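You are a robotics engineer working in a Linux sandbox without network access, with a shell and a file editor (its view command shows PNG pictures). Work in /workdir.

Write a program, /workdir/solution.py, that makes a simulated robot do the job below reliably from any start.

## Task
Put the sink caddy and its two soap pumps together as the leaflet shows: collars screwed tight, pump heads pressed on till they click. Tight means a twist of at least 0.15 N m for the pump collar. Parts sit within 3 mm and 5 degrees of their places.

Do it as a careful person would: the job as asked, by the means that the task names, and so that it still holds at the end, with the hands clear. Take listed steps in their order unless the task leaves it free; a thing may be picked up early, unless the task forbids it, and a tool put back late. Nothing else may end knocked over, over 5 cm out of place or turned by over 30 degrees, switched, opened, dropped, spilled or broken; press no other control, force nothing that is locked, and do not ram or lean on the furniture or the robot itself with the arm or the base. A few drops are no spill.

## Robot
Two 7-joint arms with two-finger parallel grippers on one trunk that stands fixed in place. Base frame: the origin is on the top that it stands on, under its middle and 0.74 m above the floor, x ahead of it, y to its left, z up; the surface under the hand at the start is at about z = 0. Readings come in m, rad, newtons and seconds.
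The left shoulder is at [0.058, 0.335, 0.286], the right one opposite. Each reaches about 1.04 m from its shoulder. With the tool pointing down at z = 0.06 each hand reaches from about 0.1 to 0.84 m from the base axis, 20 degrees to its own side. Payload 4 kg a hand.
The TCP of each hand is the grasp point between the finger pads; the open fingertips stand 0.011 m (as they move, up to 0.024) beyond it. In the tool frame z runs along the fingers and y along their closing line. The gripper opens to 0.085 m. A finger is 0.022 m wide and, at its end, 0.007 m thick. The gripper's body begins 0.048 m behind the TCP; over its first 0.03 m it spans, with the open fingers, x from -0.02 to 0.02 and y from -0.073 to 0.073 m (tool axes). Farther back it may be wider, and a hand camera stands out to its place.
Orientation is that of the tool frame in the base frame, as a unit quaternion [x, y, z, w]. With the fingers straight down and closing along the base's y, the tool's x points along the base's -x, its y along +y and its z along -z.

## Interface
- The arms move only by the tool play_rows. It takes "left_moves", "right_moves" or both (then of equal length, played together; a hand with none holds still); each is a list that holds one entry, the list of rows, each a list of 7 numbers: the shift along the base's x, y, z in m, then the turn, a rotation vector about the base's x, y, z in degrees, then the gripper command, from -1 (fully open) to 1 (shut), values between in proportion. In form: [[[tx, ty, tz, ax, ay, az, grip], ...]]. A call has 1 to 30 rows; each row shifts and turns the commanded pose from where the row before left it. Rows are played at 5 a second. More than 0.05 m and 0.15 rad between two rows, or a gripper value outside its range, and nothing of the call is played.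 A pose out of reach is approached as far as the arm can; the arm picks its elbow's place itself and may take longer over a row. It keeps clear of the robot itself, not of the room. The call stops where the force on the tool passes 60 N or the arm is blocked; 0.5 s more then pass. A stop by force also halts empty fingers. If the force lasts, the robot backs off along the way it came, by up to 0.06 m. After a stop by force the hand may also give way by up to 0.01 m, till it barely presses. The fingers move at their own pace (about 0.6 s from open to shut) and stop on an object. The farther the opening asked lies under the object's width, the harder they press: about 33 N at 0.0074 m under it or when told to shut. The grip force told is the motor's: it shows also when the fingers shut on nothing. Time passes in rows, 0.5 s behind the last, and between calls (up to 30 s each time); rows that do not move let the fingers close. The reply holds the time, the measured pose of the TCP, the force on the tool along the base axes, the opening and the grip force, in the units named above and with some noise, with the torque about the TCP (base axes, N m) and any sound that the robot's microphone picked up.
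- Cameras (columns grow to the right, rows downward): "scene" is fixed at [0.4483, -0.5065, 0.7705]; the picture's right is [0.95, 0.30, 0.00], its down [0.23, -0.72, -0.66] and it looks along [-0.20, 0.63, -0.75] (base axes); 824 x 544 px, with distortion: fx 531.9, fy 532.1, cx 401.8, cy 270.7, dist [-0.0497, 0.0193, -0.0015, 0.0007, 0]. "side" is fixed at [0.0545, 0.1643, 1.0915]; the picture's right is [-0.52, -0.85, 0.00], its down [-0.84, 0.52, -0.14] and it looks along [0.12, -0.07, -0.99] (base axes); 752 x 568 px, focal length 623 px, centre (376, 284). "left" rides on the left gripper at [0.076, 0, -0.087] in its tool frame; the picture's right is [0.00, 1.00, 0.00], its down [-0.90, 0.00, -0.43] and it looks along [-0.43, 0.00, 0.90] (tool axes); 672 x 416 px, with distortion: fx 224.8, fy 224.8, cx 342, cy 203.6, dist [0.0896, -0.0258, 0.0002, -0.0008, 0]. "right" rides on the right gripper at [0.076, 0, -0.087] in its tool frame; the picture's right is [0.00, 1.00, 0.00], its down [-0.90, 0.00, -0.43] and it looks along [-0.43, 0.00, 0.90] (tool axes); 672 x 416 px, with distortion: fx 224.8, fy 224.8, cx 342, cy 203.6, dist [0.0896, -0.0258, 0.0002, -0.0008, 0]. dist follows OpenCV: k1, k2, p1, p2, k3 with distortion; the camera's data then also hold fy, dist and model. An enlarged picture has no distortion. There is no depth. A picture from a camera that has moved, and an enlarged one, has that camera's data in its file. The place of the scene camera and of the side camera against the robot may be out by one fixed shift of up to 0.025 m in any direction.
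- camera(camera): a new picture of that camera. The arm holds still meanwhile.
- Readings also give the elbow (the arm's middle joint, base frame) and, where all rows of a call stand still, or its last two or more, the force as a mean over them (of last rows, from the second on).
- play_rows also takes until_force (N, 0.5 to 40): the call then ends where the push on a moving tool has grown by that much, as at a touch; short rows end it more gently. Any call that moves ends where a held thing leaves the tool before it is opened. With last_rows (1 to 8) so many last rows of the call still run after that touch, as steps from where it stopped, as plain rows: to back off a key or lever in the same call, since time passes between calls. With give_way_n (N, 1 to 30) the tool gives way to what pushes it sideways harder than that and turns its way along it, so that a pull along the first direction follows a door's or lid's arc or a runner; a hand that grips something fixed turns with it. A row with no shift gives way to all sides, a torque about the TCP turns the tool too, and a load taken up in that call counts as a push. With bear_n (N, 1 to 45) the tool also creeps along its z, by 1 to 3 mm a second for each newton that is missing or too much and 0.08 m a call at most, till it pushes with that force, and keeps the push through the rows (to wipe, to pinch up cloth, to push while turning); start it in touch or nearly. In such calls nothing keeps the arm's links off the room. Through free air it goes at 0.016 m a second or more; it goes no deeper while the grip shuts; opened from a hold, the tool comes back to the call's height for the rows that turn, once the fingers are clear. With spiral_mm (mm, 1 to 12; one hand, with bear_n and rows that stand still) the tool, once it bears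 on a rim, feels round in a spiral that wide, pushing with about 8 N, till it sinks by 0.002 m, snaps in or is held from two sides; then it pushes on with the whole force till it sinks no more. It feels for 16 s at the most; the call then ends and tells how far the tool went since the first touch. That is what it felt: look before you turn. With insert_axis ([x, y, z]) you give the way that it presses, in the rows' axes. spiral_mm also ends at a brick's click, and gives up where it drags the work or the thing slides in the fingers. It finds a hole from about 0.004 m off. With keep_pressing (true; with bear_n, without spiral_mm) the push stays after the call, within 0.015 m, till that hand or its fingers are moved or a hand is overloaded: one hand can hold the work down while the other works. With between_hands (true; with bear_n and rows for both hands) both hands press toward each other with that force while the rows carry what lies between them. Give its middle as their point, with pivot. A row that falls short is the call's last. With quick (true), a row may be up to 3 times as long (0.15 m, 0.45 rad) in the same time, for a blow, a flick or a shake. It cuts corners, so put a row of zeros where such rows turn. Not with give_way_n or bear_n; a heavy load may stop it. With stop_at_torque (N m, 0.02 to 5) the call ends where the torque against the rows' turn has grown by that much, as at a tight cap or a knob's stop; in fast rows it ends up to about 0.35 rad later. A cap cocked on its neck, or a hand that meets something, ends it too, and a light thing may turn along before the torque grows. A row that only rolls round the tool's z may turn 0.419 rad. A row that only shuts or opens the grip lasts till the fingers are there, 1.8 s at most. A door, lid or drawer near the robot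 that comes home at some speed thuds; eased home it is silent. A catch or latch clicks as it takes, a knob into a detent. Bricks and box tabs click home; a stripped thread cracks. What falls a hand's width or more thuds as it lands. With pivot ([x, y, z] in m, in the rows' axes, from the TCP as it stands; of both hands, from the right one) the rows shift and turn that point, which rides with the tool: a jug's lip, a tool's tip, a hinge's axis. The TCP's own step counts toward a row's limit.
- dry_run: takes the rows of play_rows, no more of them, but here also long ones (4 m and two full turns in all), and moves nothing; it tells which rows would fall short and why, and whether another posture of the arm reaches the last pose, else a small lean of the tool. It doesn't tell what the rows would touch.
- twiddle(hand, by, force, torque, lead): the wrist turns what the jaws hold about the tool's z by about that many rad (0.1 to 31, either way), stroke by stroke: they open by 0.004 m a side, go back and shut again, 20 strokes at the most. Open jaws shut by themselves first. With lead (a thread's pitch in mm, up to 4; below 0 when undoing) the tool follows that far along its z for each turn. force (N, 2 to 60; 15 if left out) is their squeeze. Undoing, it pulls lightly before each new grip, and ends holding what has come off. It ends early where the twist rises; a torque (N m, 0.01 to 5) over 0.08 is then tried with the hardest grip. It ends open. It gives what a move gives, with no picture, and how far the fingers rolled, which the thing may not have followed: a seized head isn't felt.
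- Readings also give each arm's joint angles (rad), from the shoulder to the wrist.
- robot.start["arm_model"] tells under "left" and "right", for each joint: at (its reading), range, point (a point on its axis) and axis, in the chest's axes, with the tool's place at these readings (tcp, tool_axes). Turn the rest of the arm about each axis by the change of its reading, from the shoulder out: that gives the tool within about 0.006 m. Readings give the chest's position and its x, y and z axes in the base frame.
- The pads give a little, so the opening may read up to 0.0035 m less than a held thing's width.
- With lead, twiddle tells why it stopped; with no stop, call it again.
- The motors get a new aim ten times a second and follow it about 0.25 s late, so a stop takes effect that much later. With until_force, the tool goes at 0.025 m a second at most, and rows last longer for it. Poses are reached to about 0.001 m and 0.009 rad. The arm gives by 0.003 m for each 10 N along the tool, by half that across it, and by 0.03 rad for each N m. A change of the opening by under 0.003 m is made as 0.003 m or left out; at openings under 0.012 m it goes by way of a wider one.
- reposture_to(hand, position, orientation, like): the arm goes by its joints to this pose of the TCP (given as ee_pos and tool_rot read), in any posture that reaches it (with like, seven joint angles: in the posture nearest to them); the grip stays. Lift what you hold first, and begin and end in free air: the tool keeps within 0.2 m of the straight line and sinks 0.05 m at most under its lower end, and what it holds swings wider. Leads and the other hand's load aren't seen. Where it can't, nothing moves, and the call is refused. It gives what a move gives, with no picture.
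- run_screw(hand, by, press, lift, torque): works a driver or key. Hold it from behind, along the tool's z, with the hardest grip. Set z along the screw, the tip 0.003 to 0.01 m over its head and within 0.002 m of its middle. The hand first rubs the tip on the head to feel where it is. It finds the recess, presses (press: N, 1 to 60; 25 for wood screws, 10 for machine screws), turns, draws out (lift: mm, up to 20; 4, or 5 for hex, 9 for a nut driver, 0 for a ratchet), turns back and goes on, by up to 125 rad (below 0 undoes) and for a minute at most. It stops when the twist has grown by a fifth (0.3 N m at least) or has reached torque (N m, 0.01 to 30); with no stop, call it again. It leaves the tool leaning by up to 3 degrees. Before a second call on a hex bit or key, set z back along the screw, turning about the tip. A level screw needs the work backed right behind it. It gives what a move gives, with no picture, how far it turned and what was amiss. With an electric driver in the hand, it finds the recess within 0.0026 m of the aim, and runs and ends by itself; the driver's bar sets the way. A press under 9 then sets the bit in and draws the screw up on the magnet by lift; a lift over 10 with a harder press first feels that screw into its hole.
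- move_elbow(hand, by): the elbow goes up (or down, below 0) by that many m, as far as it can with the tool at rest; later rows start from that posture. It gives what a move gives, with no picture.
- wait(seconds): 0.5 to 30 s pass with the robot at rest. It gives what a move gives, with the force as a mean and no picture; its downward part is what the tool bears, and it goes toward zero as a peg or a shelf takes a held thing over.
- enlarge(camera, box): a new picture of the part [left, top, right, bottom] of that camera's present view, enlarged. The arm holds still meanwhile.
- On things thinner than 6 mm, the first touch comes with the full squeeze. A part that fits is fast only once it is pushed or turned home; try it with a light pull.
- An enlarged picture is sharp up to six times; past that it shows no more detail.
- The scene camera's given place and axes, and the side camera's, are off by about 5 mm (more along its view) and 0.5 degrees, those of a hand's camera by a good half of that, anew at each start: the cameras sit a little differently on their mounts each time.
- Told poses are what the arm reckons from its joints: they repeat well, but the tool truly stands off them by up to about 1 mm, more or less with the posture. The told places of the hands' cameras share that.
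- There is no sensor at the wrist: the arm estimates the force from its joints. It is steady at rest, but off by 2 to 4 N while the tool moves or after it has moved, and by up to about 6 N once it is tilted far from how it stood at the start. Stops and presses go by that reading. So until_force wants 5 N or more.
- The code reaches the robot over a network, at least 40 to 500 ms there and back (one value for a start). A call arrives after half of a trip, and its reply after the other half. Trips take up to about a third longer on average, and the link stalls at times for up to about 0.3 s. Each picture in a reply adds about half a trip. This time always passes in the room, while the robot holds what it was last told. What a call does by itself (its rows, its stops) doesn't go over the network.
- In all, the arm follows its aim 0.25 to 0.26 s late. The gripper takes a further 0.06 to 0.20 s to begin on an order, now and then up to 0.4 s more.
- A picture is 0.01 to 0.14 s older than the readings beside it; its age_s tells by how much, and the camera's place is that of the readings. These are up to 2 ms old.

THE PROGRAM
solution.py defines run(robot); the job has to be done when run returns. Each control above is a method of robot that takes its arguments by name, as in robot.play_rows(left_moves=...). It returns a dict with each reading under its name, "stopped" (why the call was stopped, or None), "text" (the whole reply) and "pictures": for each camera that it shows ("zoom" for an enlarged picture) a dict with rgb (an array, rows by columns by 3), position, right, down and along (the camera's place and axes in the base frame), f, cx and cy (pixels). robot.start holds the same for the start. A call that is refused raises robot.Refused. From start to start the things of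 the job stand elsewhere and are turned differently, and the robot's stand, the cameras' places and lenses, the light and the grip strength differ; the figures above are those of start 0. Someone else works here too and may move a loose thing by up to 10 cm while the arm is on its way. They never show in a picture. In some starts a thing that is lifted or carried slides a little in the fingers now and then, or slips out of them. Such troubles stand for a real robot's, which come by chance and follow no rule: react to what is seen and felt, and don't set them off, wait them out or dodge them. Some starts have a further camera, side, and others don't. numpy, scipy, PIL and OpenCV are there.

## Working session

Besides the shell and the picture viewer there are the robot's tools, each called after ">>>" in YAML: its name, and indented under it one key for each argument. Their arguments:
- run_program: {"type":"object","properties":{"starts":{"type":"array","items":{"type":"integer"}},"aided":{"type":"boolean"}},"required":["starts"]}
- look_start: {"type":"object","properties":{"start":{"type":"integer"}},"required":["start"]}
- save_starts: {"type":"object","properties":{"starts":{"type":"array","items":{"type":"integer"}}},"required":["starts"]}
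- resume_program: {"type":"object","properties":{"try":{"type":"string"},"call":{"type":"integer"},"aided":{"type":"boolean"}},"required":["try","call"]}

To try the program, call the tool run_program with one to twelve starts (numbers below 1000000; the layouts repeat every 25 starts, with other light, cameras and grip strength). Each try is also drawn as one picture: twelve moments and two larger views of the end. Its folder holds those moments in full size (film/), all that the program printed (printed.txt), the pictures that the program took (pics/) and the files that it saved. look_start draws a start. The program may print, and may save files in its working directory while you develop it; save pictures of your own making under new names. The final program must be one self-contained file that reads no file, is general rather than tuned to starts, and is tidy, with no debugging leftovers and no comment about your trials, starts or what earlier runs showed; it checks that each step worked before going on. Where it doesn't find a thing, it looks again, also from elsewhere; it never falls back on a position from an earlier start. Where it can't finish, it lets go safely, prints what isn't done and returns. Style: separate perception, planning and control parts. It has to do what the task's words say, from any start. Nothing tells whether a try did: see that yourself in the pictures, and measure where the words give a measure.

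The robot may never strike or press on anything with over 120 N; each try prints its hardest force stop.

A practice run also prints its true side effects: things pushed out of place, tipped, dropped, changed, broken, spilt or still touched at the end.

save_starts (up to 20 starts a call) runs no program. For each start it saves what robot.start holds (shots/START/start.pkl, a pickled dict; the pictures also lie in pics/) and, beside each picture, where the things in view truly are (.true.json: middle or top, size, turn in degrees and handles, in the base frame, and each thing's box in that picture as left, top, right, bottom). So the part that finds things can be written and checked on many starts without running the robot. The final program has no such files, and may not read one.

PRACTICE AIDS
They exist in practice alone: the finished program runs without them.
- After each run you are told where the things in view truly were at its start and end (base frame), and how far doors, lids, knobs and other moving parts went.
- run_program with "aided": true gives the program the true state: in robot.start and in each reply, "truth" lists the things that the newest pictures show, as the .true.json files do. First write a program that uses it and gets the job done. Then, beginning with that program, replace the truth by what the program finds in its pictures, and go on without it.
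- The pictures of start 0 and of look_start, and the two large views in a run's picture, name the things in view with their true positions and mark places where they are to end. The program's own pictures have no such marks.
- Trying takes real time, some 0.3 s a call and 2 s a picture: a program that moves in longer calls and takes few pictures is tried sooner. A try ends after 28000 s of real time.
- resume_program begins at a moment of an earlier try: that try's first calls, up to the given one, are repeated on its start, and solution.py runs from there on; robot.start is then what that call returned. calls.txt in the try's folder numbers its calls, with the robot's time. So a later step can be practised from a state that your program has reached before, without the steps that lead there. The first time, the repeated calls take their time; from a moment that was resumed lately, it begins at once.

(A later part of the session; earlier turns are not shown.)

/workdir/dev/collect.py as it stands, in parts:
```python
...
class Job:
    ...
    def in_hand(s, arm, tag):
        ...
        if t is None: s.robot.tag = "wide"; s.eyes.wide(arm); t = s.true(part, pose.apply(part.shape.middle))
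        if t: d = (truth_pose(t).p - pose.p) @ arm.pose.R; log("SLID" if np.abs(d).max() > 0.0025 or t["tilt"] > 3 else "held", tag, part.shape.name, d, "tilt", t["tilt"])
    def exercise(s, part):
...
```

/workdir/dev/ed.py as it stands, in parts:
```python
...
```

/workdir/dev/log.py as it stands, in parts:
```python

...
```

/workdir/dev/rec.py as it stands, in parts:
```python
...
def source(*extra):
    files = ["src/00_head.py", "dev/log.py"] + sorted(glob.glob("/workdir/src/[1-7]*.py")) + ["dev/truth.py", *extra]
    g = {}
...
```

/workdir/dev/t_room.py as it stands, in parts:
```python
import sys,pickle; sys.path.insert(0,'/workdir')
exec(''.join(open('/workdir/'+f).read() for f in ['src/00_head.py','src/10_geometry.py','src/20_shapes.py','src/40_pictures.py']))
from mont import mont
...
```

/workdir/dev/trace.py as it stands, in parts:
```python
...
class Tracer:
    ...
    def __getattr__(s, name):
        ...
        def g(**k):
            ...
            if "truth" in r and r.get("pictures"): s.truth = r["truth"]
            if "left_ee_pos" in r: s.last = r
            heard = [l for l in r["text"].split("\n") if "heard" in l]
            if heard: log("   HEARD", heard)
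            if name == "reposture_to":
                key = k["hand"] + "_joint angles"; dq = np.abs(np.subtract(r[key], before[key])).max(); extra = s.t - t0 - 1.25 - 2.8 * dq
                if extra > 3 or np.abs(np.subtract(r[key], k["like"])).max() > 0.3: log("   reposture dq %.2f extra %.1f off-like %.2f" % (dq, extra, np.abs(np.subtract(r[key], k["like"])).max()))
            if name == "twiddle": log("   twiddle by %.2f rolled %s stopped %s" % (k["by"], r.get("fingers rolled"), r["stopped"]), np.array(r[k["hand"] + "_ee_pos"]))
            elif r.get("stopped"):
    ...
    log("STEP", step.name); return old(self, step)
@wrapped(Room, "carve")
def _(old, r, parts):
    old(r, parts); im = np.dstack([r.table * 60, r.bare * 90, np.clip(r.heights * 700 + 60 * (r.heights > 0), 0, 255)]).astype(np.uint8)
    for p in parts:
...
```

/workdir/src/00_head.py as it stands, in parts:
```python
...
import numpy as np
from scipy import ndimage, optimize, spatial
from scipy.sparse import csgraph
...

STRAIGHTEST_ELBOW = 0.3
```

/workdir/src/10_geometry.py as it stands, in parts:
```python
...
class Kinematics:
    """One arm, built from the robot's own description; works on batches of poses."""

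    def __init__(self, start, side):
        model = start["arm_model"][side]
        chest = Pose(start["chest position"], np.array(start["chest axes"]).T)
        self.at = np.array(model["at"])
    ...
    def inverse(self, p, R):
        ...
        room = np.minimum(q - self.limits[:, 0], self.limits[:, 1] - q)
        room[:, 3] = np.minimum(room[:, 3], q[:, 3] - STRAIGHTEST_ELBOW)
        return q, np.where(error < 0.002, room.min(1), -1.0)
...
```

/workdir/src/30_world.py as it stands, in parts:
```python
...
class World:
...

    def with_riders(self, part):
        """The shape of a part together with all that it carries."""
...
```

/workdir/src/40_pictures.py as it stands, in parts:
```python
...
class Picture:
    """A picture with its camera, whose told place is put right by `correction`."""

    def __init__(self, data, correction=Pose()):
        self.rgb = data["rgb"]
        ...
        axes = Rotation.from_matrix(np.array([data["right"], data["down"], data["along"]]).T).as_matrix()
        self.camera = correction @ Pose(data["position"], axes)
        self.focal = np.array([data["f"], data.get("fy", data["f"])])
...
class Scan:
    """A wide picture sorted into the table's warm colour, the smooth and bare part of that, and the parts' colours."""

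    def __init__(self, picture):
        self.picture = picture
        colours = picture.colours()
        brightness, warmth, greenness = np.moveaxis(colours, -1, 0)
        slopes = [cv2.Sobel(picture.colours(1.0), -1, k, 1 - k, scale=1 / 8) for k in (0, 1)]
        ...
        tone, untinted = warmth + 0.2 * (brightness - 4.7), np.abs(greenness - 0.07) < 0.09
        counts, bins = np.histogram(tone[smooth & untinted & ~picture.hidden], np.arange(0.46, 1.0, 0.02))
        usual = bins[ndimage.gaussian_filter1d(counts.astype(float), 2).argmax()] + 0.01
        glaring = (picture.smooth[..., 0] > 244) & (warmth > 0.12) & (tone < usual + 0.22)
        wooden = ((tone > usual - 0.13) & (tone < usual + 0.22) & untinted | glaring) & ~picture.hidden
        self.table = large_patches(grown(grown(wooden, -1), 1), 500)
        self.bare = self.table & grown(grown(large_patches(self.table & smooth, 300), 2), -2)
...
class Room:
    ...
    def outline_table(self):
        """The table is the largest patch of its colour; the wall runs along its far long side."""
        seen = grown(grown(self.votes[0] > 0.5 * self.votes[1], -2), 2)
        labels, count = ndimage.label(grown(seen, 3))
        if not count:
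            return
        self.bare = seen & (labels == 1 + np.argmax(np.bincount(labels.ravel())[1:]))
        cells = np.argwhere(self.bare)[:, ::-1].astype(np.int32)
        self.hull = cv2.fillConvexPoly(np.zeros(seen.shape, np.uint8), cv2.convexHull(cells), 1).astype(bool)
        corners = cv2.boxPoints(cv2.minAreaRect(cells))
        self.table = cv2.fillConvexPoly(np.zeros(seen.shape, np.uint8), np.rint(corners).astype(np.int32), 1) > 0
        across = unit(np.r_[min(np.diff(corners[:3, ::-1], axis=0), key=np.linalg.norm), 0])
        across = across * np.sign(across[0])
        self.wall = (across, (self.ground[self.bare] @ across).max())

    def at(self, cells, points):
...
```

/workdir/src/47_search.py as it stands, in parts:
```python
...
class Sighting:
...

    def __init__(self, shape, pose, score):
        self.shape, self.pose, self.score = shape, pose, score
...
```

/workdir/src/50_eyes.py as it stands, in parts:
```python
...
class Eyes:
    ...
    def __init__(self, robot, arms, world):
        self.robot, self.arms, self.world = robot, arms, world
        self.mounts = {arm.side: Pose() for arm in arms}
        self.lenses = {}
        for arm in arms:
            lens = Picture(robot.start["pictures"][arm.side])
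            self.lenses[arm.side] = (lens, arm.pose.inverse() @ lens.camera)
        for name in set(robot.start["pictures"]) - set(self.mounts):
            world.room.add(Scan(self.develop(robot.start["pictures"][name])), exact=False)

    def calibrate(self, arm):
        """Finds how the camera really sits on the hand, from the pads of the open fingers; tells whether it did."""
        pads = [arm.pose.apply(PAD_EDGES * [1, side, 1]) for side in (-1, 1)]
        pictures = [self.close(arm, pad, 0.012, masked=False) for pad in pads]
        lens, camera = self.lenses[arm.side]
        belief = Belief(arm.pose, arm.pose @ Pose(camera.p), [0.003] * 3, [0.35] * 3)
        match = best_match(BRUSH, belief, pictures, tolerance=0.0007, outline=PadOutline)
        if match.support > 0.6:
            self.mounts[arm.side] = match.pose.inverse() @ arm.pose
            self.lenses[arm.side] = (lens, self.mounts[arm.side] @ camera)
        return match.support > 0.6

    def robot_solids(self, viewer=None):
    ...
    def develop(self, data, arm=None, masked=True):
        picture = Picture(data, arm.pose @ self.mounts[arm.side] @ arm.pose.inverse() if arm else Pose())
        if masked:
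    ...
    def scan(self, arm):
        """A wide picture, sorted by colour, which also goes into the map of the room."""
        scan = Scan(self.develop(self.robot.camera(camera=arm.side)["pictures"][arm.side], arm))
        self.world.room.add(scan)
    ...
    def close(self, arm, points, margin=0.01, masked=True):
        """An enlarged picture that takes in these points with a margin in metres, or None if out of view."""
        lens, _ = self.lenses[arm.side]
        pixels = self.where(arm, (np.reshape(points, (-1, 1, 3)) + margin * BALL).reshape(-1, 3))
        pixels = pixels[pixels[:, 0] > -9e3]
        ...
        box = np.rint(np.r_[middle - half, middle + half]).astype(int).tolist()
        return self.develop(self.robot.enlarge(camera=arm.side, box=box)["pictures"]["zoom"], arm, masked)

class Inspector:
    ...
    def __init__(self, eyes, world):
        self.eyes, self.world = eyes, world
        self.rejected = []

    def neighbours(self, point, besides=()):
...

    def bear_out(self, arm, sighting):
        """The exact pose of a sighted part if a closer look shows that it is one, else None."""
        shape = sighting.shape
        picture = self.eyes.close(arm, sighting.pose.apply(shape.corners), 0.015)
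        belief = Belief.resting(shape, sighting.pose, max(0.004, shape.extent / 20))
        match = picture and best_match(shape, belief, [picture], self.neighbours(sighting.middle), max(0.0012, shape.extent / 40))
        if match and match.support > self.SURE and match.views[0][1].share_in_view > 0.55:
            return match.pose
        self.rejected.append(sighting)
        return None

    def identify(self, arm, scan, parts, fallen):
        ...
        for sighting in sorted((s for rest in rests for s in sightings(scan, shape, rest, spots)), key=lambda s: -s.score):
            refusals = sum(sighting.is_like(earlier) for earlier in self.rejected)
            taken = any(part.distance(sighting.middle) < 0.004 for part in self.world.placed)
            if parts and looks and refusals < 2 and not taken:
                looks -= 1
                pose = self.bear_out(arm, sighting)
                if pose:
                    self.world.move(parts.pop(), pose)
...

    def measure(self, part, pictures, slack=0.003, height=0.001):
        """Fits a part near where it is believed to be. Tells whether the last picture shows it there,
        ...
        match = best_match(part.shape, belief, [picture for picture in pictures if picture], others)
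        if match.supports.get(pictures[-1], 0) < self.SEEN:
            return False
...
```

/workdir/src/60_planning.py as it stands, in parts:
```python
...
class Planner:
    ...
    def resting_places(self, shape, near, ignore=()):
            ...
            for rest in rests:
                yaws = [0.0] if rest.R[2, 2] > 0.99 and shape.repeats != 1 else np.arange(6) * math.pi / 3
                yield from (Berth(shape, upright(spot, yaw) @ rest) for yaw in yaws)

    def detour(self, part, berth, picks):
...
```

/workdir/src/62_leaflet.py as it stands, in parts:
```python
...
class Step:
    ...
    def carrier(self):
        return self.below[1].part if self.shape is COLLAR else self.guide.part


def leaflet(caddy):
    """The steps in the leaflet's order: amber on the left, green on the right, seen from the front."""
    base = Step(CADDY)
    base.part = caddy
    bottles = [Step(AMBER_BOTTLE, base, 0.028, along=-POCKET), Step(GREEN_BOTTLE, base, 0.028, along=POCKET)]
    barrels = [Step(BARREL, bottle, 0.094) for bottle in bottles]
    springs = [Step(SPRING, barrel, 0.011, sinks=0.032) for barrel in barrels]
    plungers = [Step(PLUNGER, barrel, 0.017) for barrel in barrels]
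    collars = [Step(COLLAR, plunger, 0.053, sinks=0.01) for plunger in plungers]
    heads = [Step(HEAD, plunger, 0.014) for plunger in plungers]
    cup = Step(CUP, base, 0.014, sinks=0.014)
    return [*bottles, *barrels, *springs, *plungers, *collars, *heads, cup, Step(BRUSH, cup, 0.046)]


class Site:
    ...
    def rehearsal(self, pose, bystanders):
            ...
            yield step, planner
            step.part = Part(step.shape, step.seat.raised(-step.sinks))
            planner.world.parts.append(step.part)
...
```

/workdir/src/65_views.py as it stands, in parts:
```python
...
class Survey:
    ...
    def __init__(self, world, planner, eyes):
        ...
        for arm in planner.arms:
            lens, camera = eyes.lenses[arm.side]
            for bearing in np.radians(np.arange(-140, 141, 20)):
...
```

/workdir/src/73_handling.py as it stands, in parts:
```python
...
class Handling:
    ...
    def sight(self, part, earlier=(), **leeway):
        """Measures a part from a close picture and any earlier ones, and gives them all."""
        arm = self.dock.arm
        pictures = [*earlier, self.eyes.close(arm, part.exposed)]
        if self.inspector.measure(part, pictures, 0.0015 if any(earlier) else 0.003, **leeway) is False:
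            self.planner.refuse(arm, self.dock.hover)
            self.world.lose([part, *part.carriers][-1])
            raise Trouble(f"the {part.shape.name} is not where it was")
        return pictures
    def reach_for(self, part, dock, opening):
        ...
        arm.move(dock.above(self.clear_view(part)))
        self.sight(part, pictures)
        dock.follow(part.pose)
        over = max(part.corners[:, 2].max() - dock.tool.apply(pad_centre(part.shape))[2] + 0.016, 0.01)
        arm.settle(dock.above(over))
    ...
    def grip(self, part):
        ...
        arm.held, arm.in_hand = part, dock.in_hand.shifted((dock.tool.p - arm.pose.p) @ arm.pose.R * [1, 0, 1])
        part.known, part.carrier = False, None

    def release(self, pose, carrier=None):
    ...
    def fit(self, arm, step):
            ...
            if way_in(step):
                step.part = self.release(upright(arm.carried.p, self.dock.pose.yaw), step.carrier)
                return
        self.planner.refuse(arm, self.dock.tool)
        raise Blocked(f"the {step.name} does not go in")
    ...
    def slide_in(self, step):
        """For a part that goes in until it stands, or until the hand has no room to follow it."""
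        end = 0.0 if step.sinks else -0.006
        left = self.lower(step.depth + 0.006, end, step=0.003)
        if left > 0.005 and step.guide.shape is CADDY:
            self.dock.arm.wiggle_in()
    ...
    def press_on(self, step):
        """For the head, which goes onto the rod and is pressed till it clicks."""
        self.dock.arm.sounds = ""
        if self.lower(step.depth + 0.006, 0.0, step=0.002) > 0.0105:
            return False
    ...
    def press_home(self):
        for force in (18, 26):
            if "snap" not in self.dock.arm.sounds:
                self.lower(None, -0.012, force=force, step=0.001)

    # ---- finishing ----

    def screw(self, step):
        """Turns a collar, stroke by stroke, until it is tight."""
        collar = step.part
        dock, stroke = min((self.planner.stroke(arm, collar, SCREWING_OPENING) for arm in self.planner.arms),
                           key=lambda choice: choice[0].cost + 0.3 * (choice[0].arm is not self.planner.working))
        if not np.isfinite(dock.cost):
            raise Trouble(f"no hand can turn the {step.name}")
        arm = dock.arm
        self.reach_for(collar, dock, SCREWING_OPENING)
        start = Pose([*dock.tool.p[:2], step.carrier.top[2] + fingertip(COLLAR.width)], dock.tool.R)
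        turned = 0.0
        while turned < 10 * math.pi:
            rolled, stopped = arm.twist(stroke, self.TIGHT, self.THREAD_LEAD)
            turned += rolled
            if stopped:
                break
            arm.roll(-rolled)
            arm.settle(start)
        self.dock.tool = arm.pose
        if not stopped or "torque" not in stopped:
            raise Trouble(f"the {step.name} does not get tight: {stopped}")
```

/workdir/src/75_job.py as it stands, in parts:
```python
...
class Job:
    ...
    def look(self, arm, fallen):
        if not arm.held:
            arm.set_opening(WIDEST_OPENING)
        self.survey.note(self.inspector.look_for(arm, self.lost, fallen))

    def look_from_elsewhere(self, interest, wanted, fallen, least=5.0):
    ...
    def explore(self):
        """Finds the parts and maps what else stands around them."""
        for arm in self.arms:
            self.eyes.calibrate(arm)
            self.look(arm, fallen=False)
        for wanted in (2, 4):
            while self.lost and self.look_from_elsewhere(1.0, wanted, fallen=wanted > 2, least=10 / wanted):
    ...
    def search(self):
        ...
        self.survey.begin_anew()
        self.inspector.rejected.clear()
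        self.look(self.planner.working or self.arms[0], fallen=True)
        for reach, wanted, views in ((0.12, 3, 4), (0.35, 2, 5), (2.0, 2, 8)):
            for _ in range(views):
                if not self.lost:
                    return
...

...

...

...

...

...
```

View /workdir/tmp/m1.png

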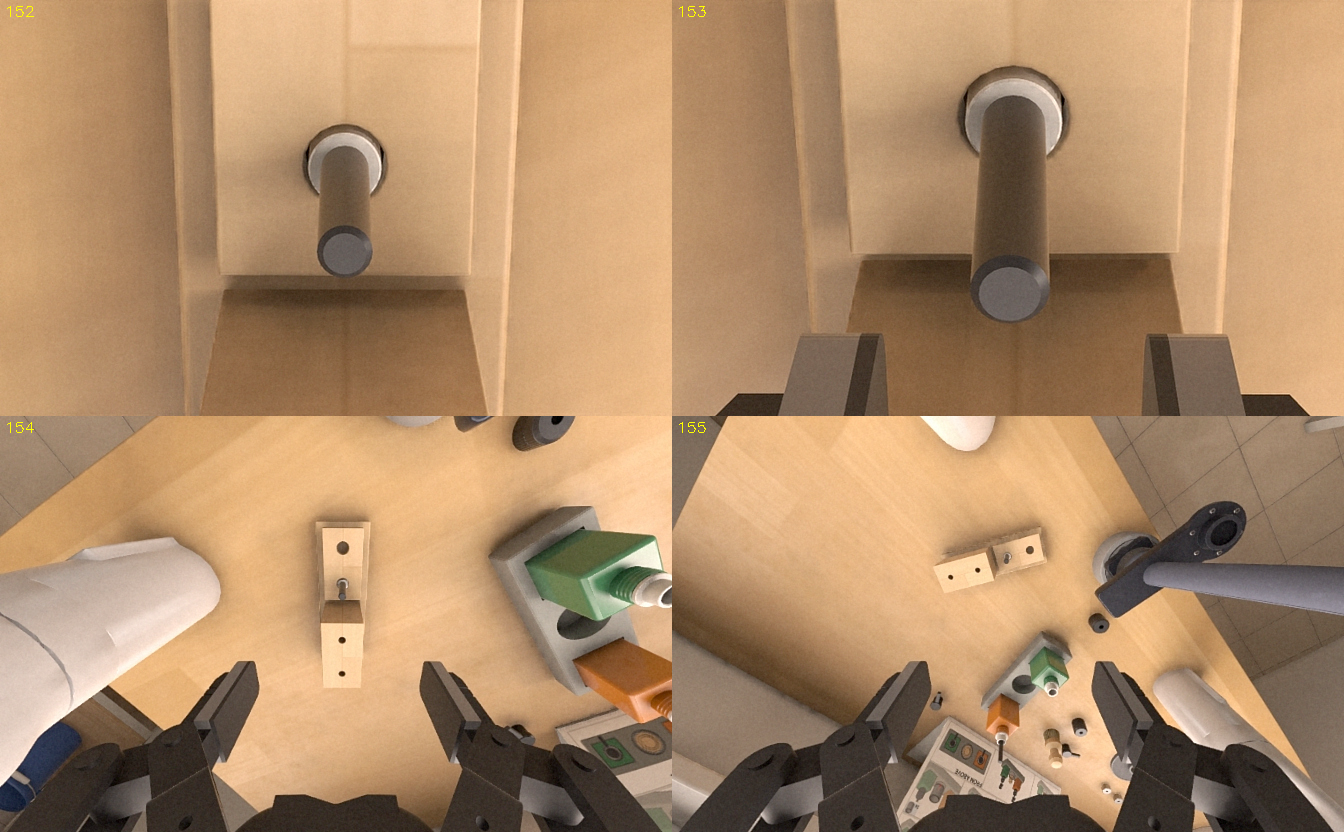

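```bash
cd /workdir
cd dev; python3 - <<'EOF'
from ed import sub
f="src/40_pictures.py"
sub(f,'''    """A picture with its camera, whose told place is put right by `correction`."""

    def __init__(self, data, correction=Pose()):''','''    """A picture with its camera, which stands where it is told to stand unless `camera` says otherwise."""

    def __init__(self, data, camera=None):''')
sub(f,'''self.camera = correction @ Pose(data["position"], axes)''','''self.camera = camera or Pose(data["position"], axes)''')
sub(f,'''    """A wide picture sorted into the table's warm colour, the smooth and bare part of that, and the parts' colours."""

    def __init__(self, picture):''','''    """A wide picture sorted into the table's warm colour, the smooth and bare part of that, and the parts' colours.

    `usual` is the table's tone for this camera; where it is not given, the table has to fill much of the picture.
    """

    def __init__(self, picture, usual=None):''')
sub(f,'''        counts, bins = np.histogram(tone[smooth & untinted & ~picture.hidden], np.arange(0.46, 1.0, 0.02))
        usual = bins[ndimage.gaussian_filter1d(counts.astype(float), 2).argmax()] + 0.01
        glaring = (picture.smooth[..., 0] > 244) & (warmth > 0.12) & (tone < usual + 0.22)
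        wooden = ((tone > usual - 0.13) & (tone < usual + 0.22) & untinted | glaring) & ~picture.hidden
''','''        counts, bins = np.histogram(tone[smooth & untinted & ~picture.hidden], np.arange(0.44, 1.0, 0.02))
        counts = ndimage.gaussian_filter1d(counts.astype(float), 1.5)
        peaks = (counts == ndimage.maximum_filter1d(counts, 7)) & (counts >= 0.3 * counts.max())
        self.usual = usual or bins[:-1][peaks][-1] + 0.01
        glaring = (picture.smooth[..., 0] > 244) & (warmth > 0.12) & (tone < self.usual + 0.22)
        wooden = ((np.abs(tone - self.usual - 0.03) < 0.19) & untinted | glaring) & ~picture.hidden
''')
sub(f,'''        """The table is the largest patch of its colour; the wall runs along its far long side."""
        seen = grown(grown(self.votes[0] > 0.5 * self.votes[1], -2), 2)
        labels, count = ndimage.label(grown(seen, 3))
        if not count:
            return
        self.bare = seen & (labels == 1 + np.argmax(np.bincount(labels.ravel())[1:]))
        cells = np.argwhere(self.bare)[:, ::-1].astype(np.int32)
        self.hull = cv2.fillConvexPoly(np.zeros(seen.shape, np.uint8), cv2.convexHull(cells), 1).astype(bool)
        corners = cv2.boxPoints(cv2.minAreaRect(cells))
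        self.table = cv2.fillConvexPoly(np.zeros(seen.shape, np.uint8), np.rint(corners).astype(np.int32), 1) > 0
        across = unit(np.r_[min(np.diff(corners[:3, ::-1], axis=0), key=np.linalg.norm), 0])
        across = across * np.sign(across[0])
        self.wall = (across, (self.ground[self.bare] @ across).max())
''','''        """The table is the straight strip that best fits the largest patch of its colour; the wall is on its far side."""
        seen = grown(grown(self.votes[0] > 0.5 * self.votes[1], -2), 2)
        labels, count = ndimage.label(grown(seen, 3))
        if not count:
            return
        seen &= labels == 1 + np.argmax(np.bincount(labels.ravel())[1:])
        near = grown(seen, 8) & (self.votes.sum(0) > 0)
        strips = []
        for angle in np.radians(np.arange(-80, 80, 0.5)):
            rows = np.rint(self.ground[near] @ heading(angle) / self.CELL).astype(int)
            sums = np.r_[0, np.cumsum(np.bincount(rows - rows.min(), np.where(seen[near], 1, -0.4)))]
            last = np.argmax(sums - np.minimum.accumulate(sums))
            first = np.argmin(sums[:last + 1])
            strips.append((sums[last] - sums[first], angle, (first + rows.min() - 1) * self.CELL))
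        _, angle, rear = max(strips)
        across, along = self.ground @ heading(angle), self.ground @ heading(angle + math.pi / 2)
        self.bare = seen & (across > rear)
        self.wall = (heading(angle), across[self.bare].max())
        self.table = (across > rear) & (across <= self.wall[1]) & (np.clip(along, along[self.bare].min(), along[self.bare].max()) == along)
        outline = cv2.convexHull(np.argwhere(self.bare)[:, ::-1].astype(np.int32))
        self.hull = cv2.fillConvexPoly(np.zeros(seen.shape, np.uint8), outline, 1).astype(bool)
''')
f="src/50_eyes.py"
sub(f,'''        self.mounts = {arm.side: Pose() for arm in arms}
        self.lenses = {}
        for arm in arms:
            lens = Picture(robot.start["pictures"][arm.side])
            self.lenses[arm.side] = (lens, arm.pose.inverse() @ lens.camera)
        for name in set(robot.start["pictures"]) - set(self.mounts):
            world.room.add(Scan(self.develop(robot.start["pictures"][name])), exact=False)

    def calibrate(self, arm):
        """Finds how the camera really sits on the hand, from the pads of the open fingers; tells whether it did."""
        pads = [arm.pose.apply(PAD_EDGES * [1, side, 1]) for side in (-1, 1)]
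        pictures = [self.close(arm, pad, 0.012, masked=False) for pad in pads]
        lens, camera = self.lenses[arm.side]
        belief = Belief(arm.pose, arm.pose @ Pose(camera.p), [0.003] * 3, [0.35] * 3)
        match = best_match(BRUSH, belief, pictures, tolerance=0.0007, outline=PadOutline)
        if match.support > 0.6:
            self.mounts[arm.side] = match.pose.inverse() @ arm.pose
            self.lenses[arm.side] = (lens, self.mounts[arm.side] @ camera)
        return match.support > 0.6
''','''        pictures = robot.start["pictures"]
        self.lenses = {arm: Picture(pictures[arm.side]) for arm in arms}
        self.mounts = {arm: arm.pose.inverse() @ self.lenses[arm].camera for arm in arms}
        self.tones = {arm: Scan(self.develop(pictures[arm.side], arm)).usual for arm in arms}
        self.calibrated = set()
        for name in sorted(set(pictures) - {arm.side for arm in arms}):
            world.room.add(Scan(self.develop(pictures[name])), exact=False)

    def calibrate(self, arm):
        """Finds how the camera really sits on the hand, from the pads of the open fingers."""
        pictures = [self.close(arm, arm.pose.apply(PAD_EDGES * [1, side, 1]), 0.012, masked=False) for side in (-1, 1)]
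        belief = Belief(arm.pose, arm.pose @ Pose(self.mounts[arm].p), [0.003] * 3, [0.35] * 3)
        match = best_match(BRUSH, belief, pictures, tolerance=0.0007, outline=PadOutline)
        if match.support > 0.65:
            self.mounts[arm] = match.pose.inverse() @ arm.pose @ self.mounts[arm]
            self.calibrated.add(arm)
''')
sub(f,'''        picture = Picture(data, arm.pose @ self.mounts[arm.side] @ arm.pose.inverse() if arm else Pose())''','''        picture = Picture(data, arm and arm.pose @ self.mounts[arm])''')
sub(f,'''        scan = Scan(self.develop(self.robot.camera(camera=arm.side)["pictures"][arm.side], arm))''','''        reply = arm.read(self.robot.camera(camera=arm.side))
        scan = Scan(self.develop(reply["pictures"][arm.side], arm), self.tones[arm])''')
sub(f,'''        lens, camera = self.lenses[arm.side]
        return lens.project(points, (tool or arm.pose) @ camera)''','''        return self.lenses[arm].project(points, (tool or arm.pose) @ self.mounts[arm])''')
sub(f,'''        lens, _ = self.lenses[arm.side]
''','''        lens = self.lenses[arm]
''')
sub(f,'''        return self.develop(self.robot.enlarge(camera=arm.side, box=box)["pictures"]["zoom"], arm, masked)''','''        reply = arm.read(self.robot.enlarge(camera=arm.side, box=box))
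        return self.develop(reply["pictures"]["zoom"], arm, masked)''')
sub("src/65_views.py",'''lens, camera = eyes.lenses[arm.side]''','''lens, camera = eyes.lenses[arm], eyes.mounts[arm]''')
EOF
export OMP_NUM_THREADS=1; cat > t_outline.py <<'EOF'
from tr import *
W=pickle.load(open("/workdir/tmp/wides.pkl","rb")); ims=[]
for run,(k,L) in W.items():
    room=Room(); tones={}; out=[]
    for d in L:
        p=unpack(d); s=Scan(p,tones.get(p.name)); tones[p.name]=s.usual; room.add(s,p.name in("left","right"))
        out.append("%.0f/%.2f"%(math.degrees(math.atan2(*room.wall[0][1::-1])),room.wall[1]))
    print(run[4:],TABLES[k][:2],"rear %.2f"%((room.ground[room.table]@room.wall[0]).min()-room.wall[1]),{a:round(float(b),2) for a,b in tones.items()}," ".join(out[:8]+out[-1:]),flush=True)
    im=np.dstack([room.table*90,room.bare*120,(room.votes[0]>0.5*room.votes[1])*150]).astype(np.uint8); ims.append(im[::-1,::-1])
mont(ims,5,"/workdir/tmp/m1.png",1.1,list(W))
EOF
python3 t_outline.py
```

```text
start0 (0, 0.73) rear -0.81 {'scene': 0.57, 'side': 0.61, 'left': 0.63, 'right': 0.63} -0/0.72 0/0.72 -0/0.73 0/0.72 0/0.73 0/0.73 0/0.73 2/0.74 -0/0.73
start26 (0, 0.685) rear -0.82 {'scene': 0.67, 'side': 0.57, 'left': 0.63, 'right': 0.57} 0/0.69 7/0.63 7/0.63 7/0.63 9/0.62 6/0.71 6/0.65 6/0.65 0/0.69
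start27 (0, 0.735) rear -0.81 {'scene': 0.61, 'side': 0.65, 'left': 0.57, 'right': 0.65} 2/0.71 0/0.73 0/0.73 0/0.73 0/0.73 0/0.74 0/0.74 0/0.74 0/0.74
start28 (-44, 0.545) rear -0.82 {'scene': 0.61, 'side': 0.59, 'left': 0.57, 'right': 0.57} -46/0.53 -45/0.54 -45/0.54 -45/0.54 -45/0.54 -44/0.54 -44/0.54 -44/0.54 -44/0.54
start29 (0, 0.733) rear -0.81 {'scene': 0.53, 'side': 0.57, 'left': 0.65, 'right': 0.57} 78/0.99 -0/0.75 -4/0.74 -0/0.74 0/0.74 0/0.74 0/0.74 0/0.74 0/0.74
start30 (-44, 0.538) rear -0.81 {'scene': 0.53, 'side': 0.65, 'left': 0.67, 'right': 0.63} -46/0.58 -45/0.58 -44/0.58 -44/0.58 -44/0.57 -44/0.58 -45/0.56 -45/0.56 -45/0.54
start31 (0, 0.683) rear -0.82 {'scene': 0.47, 'side': 0.53, 'left': 0.53, 'right': 0.57} 0/0.68 0/0.68 -1/0.69 0/0.68 0/0.68 -1/0.69 -1/0.69 -1/0.69 -0/0.69
start32 (0, 0.69) rear -0.82 {'scene': 0.63, 'side': 0.59, 'left': 0.65, 'right': 0.59} 0/0.70 0/0.70 0/0.70 0/0.70 0/0.70 0/0.70 0/0.69 0/0.69 0/0.69
start33 (0, 0.735) rear -0.82 {'scene': 0.69, 'side': 0.67, 'left': 0.69, 'right': 0.71} -1/0.76 1/0.74 1/0.74 1/0.73 0/0.74 0/0.74 1/0.73 0/0.74 0/0.74
start34 (0, 0.68) rear -0.81 {'scene': 0.75, 'side': 0.75, 'left': 0.79, 'right': 0.69} 0/0.69 -0/0.69 -0/0.69 -0/0.69 0/0.69 0/0.69 0/0.69 0/0.69 0/0.68
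start35 (0, 0.738) rear -0.82 {'scene': 0.81, 'side': 0.55, 'left': 0.65, 'right': 0.61} 0/0.66 0/0.74 0/0.74 0/0.74 0/0.74 0/0.74 0/0.74 0/0.74 0/0.74
start36 (0, 0.683) rear -0.82 {'scene': 0.65, 'side': 0.51, 'left': 0.69, 'right': 0.65} -2/0.68 0/0.69 0/0.69 0/0.69 0/0.69 0/0.69 0/0.69 0/0.69 0/0.69
start25 (0, 0.73) rear -0.82 {'left': 0.79, 'right': 0.71} -24/0.59 -1/0.74 -2/0.73 0/0.73 0/0.73 0/0.73 1/0.74 1/0.74 0/0.74
```

View /workdir/tmp/m1.png

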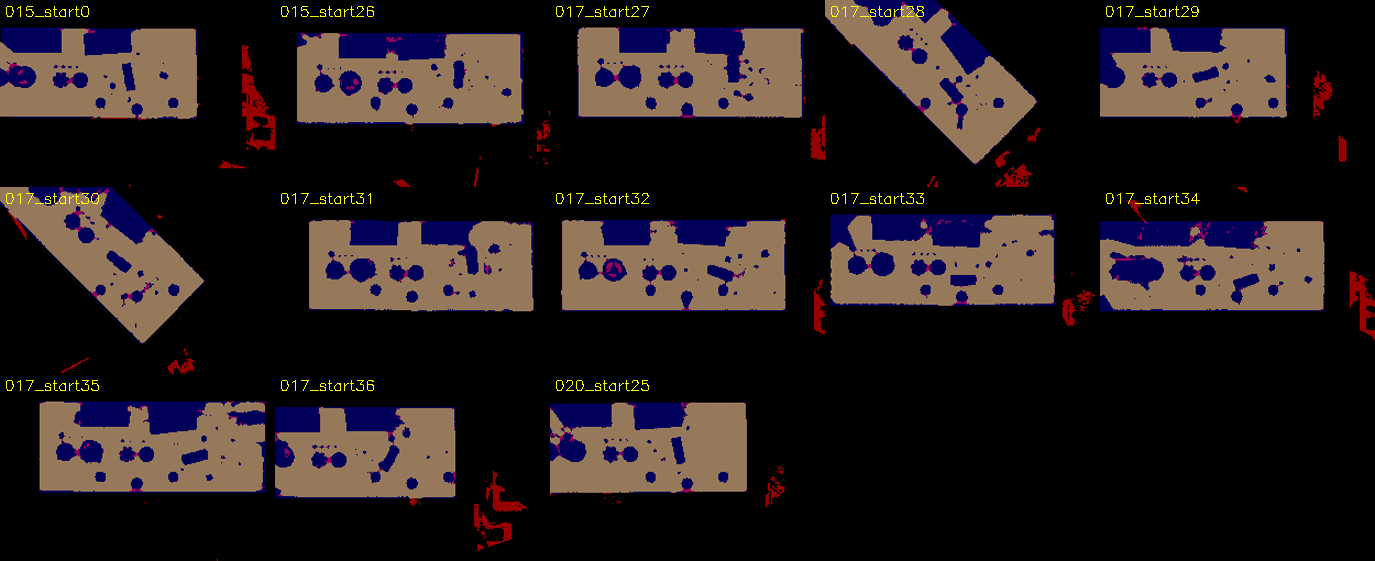

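```bash
cd /workdir/dev; python3 - <<'EOF'
from ed import sub
sub("src/00_head.py","from scipy import ndimage, optimize, spatial","from scipy import ndimage, spatial")
sub("src/00_head.py","\nSTRAIGHTEST_ELBOW = 0.3\n","\n\n")
sub("src/10_geometry.py",'''on batches of poses."""

''','''on batches of poses."""

    STRAIGHTEST_ELBOW = 0.3

''')
sub("src/10_geometry.py","q[:, 3] - STRAIGHTEST_ELBOW","q[:, 3] - self.STRAIGHTEST_ELBOW")

f="src/30_world.py"
sub(f,'''    def with_riders(self, part):''','''    def detach(self, part):
        """Notes that a part has left its carrier for an unknown place."""
        part.carrier = None
        self.lose(part)

    def with_riders(self, part):''')

f="src/50_eyes.py"
sub(f,'''        self.rejected = []
''','''        self.rejected, self.phantoms = [], []

    def begin_anew(self):
        """Gives all sightings a new chance, but those that were once believed and then given up."""
        self.rejected = list(self.phantoms)

    def give_up(self, part):
        """Stops believing that a part is where it was taken to be. What it sits in is doubted first."""
        sighting = Sighting(part.shape, part.pose)
        if part.carrier and not any(sighting.is_like(phantom) for phantom in self.phantoms):
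            self.world.lose(part.carriers[-1])
        else:
            self.world.detach(part)
        self.phantoms.append(sighting)
''')
sub(f,'''    def bear_out(self, arm, sighting):
        """The exact pose of a sighted part if a closer look shows that it is one, else None."""
        shape = sighting.shape
        picture = self.eyes.close(arm, sighting.pose.apply(shape.corners), 0.015)
        belief = Belief.resting(shape, sighting.pose, max(0.004, shape.extent / 20))
        match = picture and best_match(shape, belief, [picture], self.neighbours(sighting.middle), max(0.0012, shape.extent / 40))
        if match and match.support > self.SURE and match.views[0][1].share_in_view > 0.55:
            return match.pose
        self.rejected.append(sighting)
        return None
''','''    def worth_a_look(self, sighting):
        refusals = sum(sighting.is_like(earlier) for earlier in self.rejected)
        return refusals < 2 and self.world.robot_distance(sighting.middle) > 0

    def bear_out(self, arm, sighting, **leeway):
        """The exact pose of a sighted part if a closer look shows that it is one, else None."""
        shape = sighting.shape
        picture = self.eyes.close(arm, sighting.pose.apply(shape.corners), 0.015)
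        if not picture:
            return None
        belief = Belief.resting(shape, sighting.pose, **leeway)
        match = best_match(shape, belief, [picture], self.neighbours(sighting.middle), max(0.0012, shape.extent / 40))
        if match.support > self.SURE and match.views[0][1].share_in_view > 0.55:
            return match.pose
        self.rejected.append(sighting)
        return None

    def look_into(self, arm, part, seat, carrier):
        """Looks whether a lost part has dropped into a seat."""
        sighting = Sighting(part.shape, seat)
        pose = self.worth_a_look(sighting) and self.bear_out(arm, sighting, slack=0.002, lean=1.5, height=0.003)
        if pose:
            part.carrier = carrier
            self.world.move(part, pose)
''')
sub(f,'''            refusals = sum(sighting.is_like(earlier) for earlier in self.rejected)
            taken = any(part.distance(sighting.middle) < 0.004 for part in self.world.placed)
            if parts and looks and refusals < 2 and not taken:
                looks -= 1
                pose = self.bear_out(arm, sighting)
''','''            taken = any(part.distance(sighting.middle) < 0.004 for part in self.world.placed)
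            if parts and looks and not taken and self.worth_a_look(sighting):
                looks -= 1
                pose = self.bear_out(arm, sighting, slack=max(0.004, shape.extent / 20))
''')
sub(f,'''    def measure(self, part, pictures, slack=0.003, height=0.001):''','''    def measure(self, part, pictures, slack=0.003, height=0.001, least=SEEN):''')
sub(f,'''match.supports.get(pictures[-1], 0) < self.SEEN:''','''match.supports.get(pictures[-1], 0) < least:''')
sub("src/47_search.py","def __init__(self, shape, pose, score):","def __init__(self, shape, pose, score=0.0):")

f="src/60_planning.py"
sub(f,'''                yaws = [0.0] if rest.R[2, 2] > 0.99 and shape.repeats != 1 else np.arange(6) * math.pi / 3
                yield from (Berth(shape, upright(spot, yaw) @ rest) for yaw in yaws)
''','''                for yaw in [0.0] if rest.R[2, 2] > 0.99 and shape.repeats in (0, 4) else np.arange(6) * math.pi / 3:
                    pose = upright(spot, yaw) @ rest
                    if self.world.distance(pose.apply(shape.corners), ignore).min() > 0.012:
                        yield Berth(shape, pose)
''')

f="src/62_leaflet.py"
sub(f,'''        return self.below[1].part if self.shape is COLLAR else self.guide.part
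''','''        return self.below[1].part if self.shape is COLLAR else self.guide.part

    @property
    def home(self):
        """The pose at which the part ends."""
        return self.seat.raised(-self.sinks)

    def holds(self, part):
        """Whether a part sits in the seat, though it may still have to be screwed or pressed down."""
        offset = part.middle - self.home.apply(self.shape.middle)
        return math.hypot(*offset[:2]) < 0.006 and offset[2] < (0.016 if self.shape in (COLLAR, HEAD) else 0.004)

    @property
    def is_home(self):
        askew = self.shape is HEAD and abs(wrap(self.part.pose.yaw - self.home.yaw)) > math.radians(2.5)
        return self.part.middle[2] - self.home.apply(self.shape.middle)[2] < 0.004 and not askew
''')
sub(f,"step.part = Part(step.shape, step.seat.raised(-step.sinks))","step.part = Part(step.shape, step.home)")

f="src/73_handling.py"
sub(f,'''            self.world.lose([part, *part.carriers][-1])
''','''            self.inspector.give_up(part)
''')
sub(f,'''        self.sight(part, pictures)
        dock.follow(part.pose)
''','''        self.sight(part, pictures, least=0.42)
        dock.follow(part.pose)
''')
sub(f,'''                step.part = self.release(upright(arm.carried.p, self.dock.pose.yaw), step.carrier)
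                return
''','''                pose = upright(arm.carried.p, self.dock.pose.yaw)
                step.part = self.release(step.home if step.shape in (SPRING, CUP) else pose, step.carrier)
                return
''')
sub(f,'''        end = 0.0 if step.sinks else -0.006
        left = self.lower(step.depth + 0.006, end, step=0.003)
''','''        end = 0.0 if step.sinks else -0.01
        left = self.lower(step.depth + 0.006, end, step=0.003)
        if left < -0.009 and step.shape is PLUNGER:
            for spring in self.world.family(step.carrier)[1:]:
                self.world.detach(spring)
            raise Blocked(f"there is no spring under the {step.name}")
''')
sub(f,'''    # ---- finishing ----
''','''    # ---- finishing ----

    def confirm(self, step):
        """Looks, while drawing back, whether a part sits in its seat. A spring is out of sight there."""
        part, seen = step.part, None
        for height in () if part.shape is SPRING else (self.clear_view(part), self.dock.rise):
            self.rise_to(height)
            seen = self.inspector.measure(part, [self.eyes.close(self.dock.arm, part.exposed)], 0.002, height=0.003)
            if seen:
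                break
        self.withdraw()
        if seen is False:
            self.world.detach(part)
        if seen is False or not step.holds(part):
            step.part = None
            raise Trouble(f"the {step.name} is not in its seat")

    def straighten(self, step):
        """Takes hold of a head where it sits, turns its spout to the front and presses it home."""
        head = step.part
        dock, _ = self.planner.best_pick(head, step.berth)
        if not dock:
            raise Trouble(f"no hand can get at the {step.name}")
        self.reach_for(head, dock, HEAD.width + FINGER_PLAY)
        self.grip(head)
        arm = dock.arm
        dock.reseat(Pose(dock.pose.p, turn(UP, step.home.yaw - dock.pose.yaw) @ dock.pose.R), arm.in_hand)
        arm.settle(dock.tool)
        if dock.pose.p[2] > step.home.p[2] + 0.002:
            self.press_home()
        self.release(step.home, step.carrier)
''')
sub(f,'''        self.dock.arm.sounds = ""
        if self.lower(step.depth + 0.006, 0.0, step=0.002) > 0.0105:''','''        if self.lower(step.depth + 0.006, 0.0, step=0.002) > 0.0105:''')
sub(f,'''        for force in (18, 26):
            if "snap" not in self.dock.arm.sounds:
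                self.lower(None, -0.012, force=force, step=0.001)
''','''        arm = self.dock.arm
        for force in (18, 26):
            if "snap" not in arm.sounds:
                arm.feel(arm.pose.raised(-0.018), force=force, step=0.001)
''')
sub(f,'''        part.known, part.carrier = False, None
''','''        part.known, part.carrier, arm.sounds = False, None, ""
''')
sub(f,'''            raise Trouble(f"the {step.name} does not get tight: {stopped}")
''','''            raise Trouble(f"the {step.name} does not get tight: {stopped}")
        self.world.move(collar, collar.pose.raised(step.home.p[2] - collar.pose.p[2]))
''')
sub(f,'''step.part = self.release(step.home if step.shape in (SPRING, CUP) else pose, step.carrier)''','''step.part = self.release(step.home if step.shape in (SPRING, HEAD, CUP) else pose, step.carrier)''')

f="src/75_job.py"
sub(f,'''        if not arm.held:
            arm.set_opening(WIDEST_OPENING)
        self.survey.note(self.inspector.look_for(arm, self.lost, fallen))
''','''        """Looks for the lost parts from where a hand is."""
        if not arm.held and (arm.squeeze == -1 or np.isfinite(self.planner.strain(arm, [arm.pose], WIDEST_OPENING)[0])):
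            arm.set_opening(WIDEST_OPENING)
            if arm not in self.eyes.calibrated:
                self.eyes.calibrate(arm)
        for part in self.lost:
            for seat, carrier in self.seats_near(part):
                if not part.known:
                    self.inspector.look_into(arm, part, seat, carrier)
        self.survey.note(self.inspector.look_for(arm, self.lost, fallen))

    def seats_near(self, part):
        """The empty seats, each with its carrier, that are near to where a lost part last was."""
        stand, = self.world.of_shape(STAND)
        seats = [(stand.pose @ seat, stand) for shape, seat in STAND_SEATS if shape is part.shape]
        seats += [(step.seat if step.shape is COLLAR else step.home, step.carrier) for step in self.steps
                  if step.shape is part.shape is not SPRING and all(lower.part for lower in step.below)]
        taken = [other.pose.p for other in self.world.of_shape(part.shape) if other.known]
        return [(seat, carrier) for seat, carrier in seats
                if carrier.known and math.dist(seat.p[:2], part.pose.p[:2]) < 0.06 and self.world.room.field is not None
                and all(math.dist(seat.p[:2], p[:2]) > 0.01 for p in taken)]
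''')
sub(f,'''            self.eyes.calibrate(arm)
            self.look(arm, fallen=False)
''','''            self.look(arm, fallen=False)
''')
sub(f,'''        self.inspector.rejected.clear()
''','''        self.inspector.begin_anew()
''')
sub(f,'''            for _ in range(views):
                if not self.lost:
                    return
                interest = np.exp(-(self.survey.distance_from(self.lost) / reach) ** 2)
                if not self.look_from_elsewhere(interest, wanted, fallen=True, least=1.0):
                    break
        if self.lost:
''','''            for _ in range(views):
                interest = self.lost and np.exp(-(self.survey.distance_from(self.lost) / reach) ** 2)
                if not self.lost or not self.look_from_elsewhere(interest, wanted, fallen=True, least=1.0):
                    break
        self.world.room.carve(self.world.placed)
        for spring, step in itertools.product(self.lost, self.steps):
            if spring.shape is step.shape is SPRING and not step.part and math.dist(step.seat.p[:2], spring.pose.p[:2]) < 0.02:
                spring.carrier = step.carrier
                self.world.move(spring, step.home)
        if self.lost:
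''')
s=open("/workdir/"+f).read()
a=s.index("    def fetch(self, step):"); b=s.index("    def stand_clear(self):")
s=s[:a]+'''    def spares(self, step):
        """The parts that may serve for a step; one that is stuck in the step's seat has to be the one."""
        fitted = [other.part for other in self.steps]
        parts = [part for part in self.world.of_shape(step.shape) if part not in fitted]
        return [part for part in parts if part.carrier is step.carrier] or parts

    def fetch(self, step):
        """Takes a part for the step into a hand that can fit it, by way of the table if need be."""
        parts = self.spares(step)
        for _ in range(4):
            part, (pick, _) = min(((part, self.planner.best_pick(part, step.berth)) for part in parts), key=lambda x: x[1][1])
            if pick:
                return self.hands.take(part, pick)
            for part in parts:
                pick, stop = self.planner.detour(part, step.berth, self.planner.picks(part))
                if pick:
                    self.shift(part, pick, stop)
                    break
            else:
                break
        self.inspector.give_up(parts[0])
        raise Trouble(f"no hand can get at the {step.name}")

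    def put_aside(self):
        arm = self.holder
        if arm:
            self.hands.set_down(arm, self.planner.resting_places(arm.held.shape, arm.pose.p))

    def perform(self, step):
        """Fits a step's part, unless it has dropped into its seat, and finishes it."""
        if self.holder and self.holder.held.shape is not step.shape:
            self.put_aside()
        step.part = step.part or next((part for part in self.spares(step) if part.carrier and step.holds(part)), None)
        if not step.part:
            if not self.holder:
                self.fetch(step)
            try:
                self.hands.fit(self.holder, step)
            except Blocked:
                self.hands.withdraw()
                self.put_aside()
                raise
            self.hands.confirm(step)
        if step.shape is COLLAR:
            self.hands.screw(step)
            self.hands.confirm(step)
        if step.shape is HEAD and not step.is_home:
            self.hands.straighten(step)
            self.hands.confirm(step)
        if not step.is_home:
            raise Trouble(f"the {step.name} is not right home")
        step.done = True

    def next_step(self):
        """Does the first step that is not done, which may be one whose part has left its seat again."""
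        for step in self.steps:
            if step.part and not step.part.carrier:
                step.part, step.done = None, False
        self.perform(next(step for step in self.steps if not step.done))

    def persist(self, action):
        """Repeats an action until it has worked, looking first for whatever has gone astray."""
        for _ in range(self.ATTEMPTS):
            try:
                self.hands.withdraw()
                if self.lost:
                    self.search()
                return action()
            except (Trouble, self.robot.Refused) as trouble:
                print(f"Setback: {trouble}.")
                if isinstance(trouble, Slipped):
                    self.arms[0].rest(2)
        raise Trouble("too many setbacks")

    def carry_out(self):
        self.explore()
        self.persist(self.place_caddy)
        self.persist(self.make_room)
        for _ in range(2 * len(self.steps)):
            if not all(step.done for step in self.steps):
                self.persist(self.next_step)

'''+s[b:]
s=s.replace("lambda: self.holder and self.put_aside(), ","self.put_aside, ")
s=s.replace('''        for arm in self.arms:
            self.planner.parking(arm)
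        site = Site''','''        self.put_aside()
        for arm in self.arms:
            self.planner.parking(arm)
        site = Site''')
s=s.replace('''    def make_room(self):
''','''    def make_room(self):
        self.put_aside()
''')
open("/workdir/"+f,"w").write(s)

f="dev/trace.py"
sub(f,'''            if "left_ee_pos" in r: s.last = r
''','''            if "left_ee_pos" in r:
                s.last = r
                for d in ("left", "right"):
                    w0, w1 = before[d + "_gripper_width"], r[d + "_gripper_width"]
                    if w1 < 0.004 < w0: log("   SHUT", d, name, w0, w1, np.array(before[d + "_ee_pos"]), np.array(r[d + "_ee_pos"]), r[d + "_ft_force"], r["text"].split("\\n")[0][:150])
''')
sub(f,'''if extra > 3 or np.abs''','''if np.abs''')
sub(f,'''@wrapped(Room, "carve")''','''@wrapped(Handling, "confirm")
def _(old, self, step):
    part = step.part
    try: old(self, step)
    finally: log("   confirm", step.name, 1000 * (part.middle - step.home.apply(part.shape.middle)), "yaw %.1f" % math.degrees(wrap(part.pose.yaw - step.home.yaw)))
@wrapped(Room, "carve")''')
sub(f,'''def _(old, r, parts):
    old(r, parts); im''','''def _(old, r, parts):
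    old(r, parts); pickle.dump(dict(room={a: b for a, b in r.__dict__.items() if a not in ("views",)}, parts=[(p.shape.name, pp(p.pose)) for p in parts]), open("rec/room%d.pkl" % T.calls, "wb")); im''')
EOF
export OMP_NUM_THREADS=1; python3 sim.py 0 7 & python3 sim.py 3; wait
```

```text
0 done 14 t 709 cpu 42 {'rows': 0, 'repost': 17} parked 2
    ambe:r0(0.6) +ambe:r0(0.1) gree:l0(0.5) +gree:l0(0.2) barr:l0(0.2) +barr:l0(0.9) barr:l0(0.0) +barr:l0(0.5) spri:r0(0.5) +spri:r0(0.5) spri:r-15(0.6) +spri:r-15(0.8) plun:l0(0.7) +plun:l0(0.6) plun:l0(0.8) +plun:l0(0.2) coll:r0(0.5) +coll:r0(0.8) coll:r0(0.4) coll:r-15(1.0) +coll:r-15(1.3) coll:r-0(0.4) head:r15(0.6) +head:r15(1.2) head:l0(2.1) +head:l0(0.8) cup:r-15(1.1) +cup:r-15(0.4) cup:r-0(0.1) +cup:r-0(2.0) brus:r0(0.6) +brus:r0(1.0)
3 done 14 t 797 cpu 47 {'rows': 0, 'repost': 33} parked 2
    ambe:r0(0.5) +ambe:r0(0.4) gree:r30(1.3) +gree:r30(1.0) barr:l-15(1.1) +barr:l-15(1.0) barr:l-30(1.1) +barr:l-30(1.4) spri:r0(0.4) +spri:r0(0.5) spri:l-15(0.9) +spri:l-15(1.2) plun:l0(0.6) +plun:l0(1.0) plun:l15(1.7) +plun:l15(1.1) coll:r0(0.4) +coll:r0(0.9) coll:r0(0.5) coll:r0(0.9) +coll:r0(0.8) coll:r0(0.4) head:r0(0.8) +head:r0(0.9) head:l-15(1.3) +head:l-15(1.5) cup:r-15(1.1) +cup:r-15(0.6) cup:r0(0.2) +cup:r0(2.1) brus:l0(0.3) +brus:l0(2.5)
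7 done 14 t 700 cpu 36 {'rows': 0, 'repost': 22} parked 2
    cadd:r-45(2.6) +cadd:r-45(1.7) ambe:r-15(0.7) +ambe:r-15(0.7) gree:r0(0.1) +gree:r0(0.7) barr:r-15(0.7) +barr:r-15(0.9) barr:r-15(0.7) +barr:r-15(0.8) spri:r0(0.1) +spri:r0(1.0) spri:r-15(1.1) +spri:r-15(1.0) plun:r-30(1.9) +plun:r-30(1.0) plun:r-15(2.4) +plun:r-15(0.6) coll:r0(0.2) +coll:r0(1.3) coll:r-0(0.8) coll:r0(0.5) +coll:r0(1.3) coll:r-0(0.8) head:r0(0.9) +head:r0(1.5) head:r-30(4.6) +head:r-30(4.2) cup:r0(0.1) +cup:r0(2.6) brus:r0(0.3) +brus:r0(1.7)
```

```bash
cd /workdir; ./mk.sh dev/trace.py; python3 -c "import ast;ast.parse(open('solution.py').read())"
```

```text
(no output)
```

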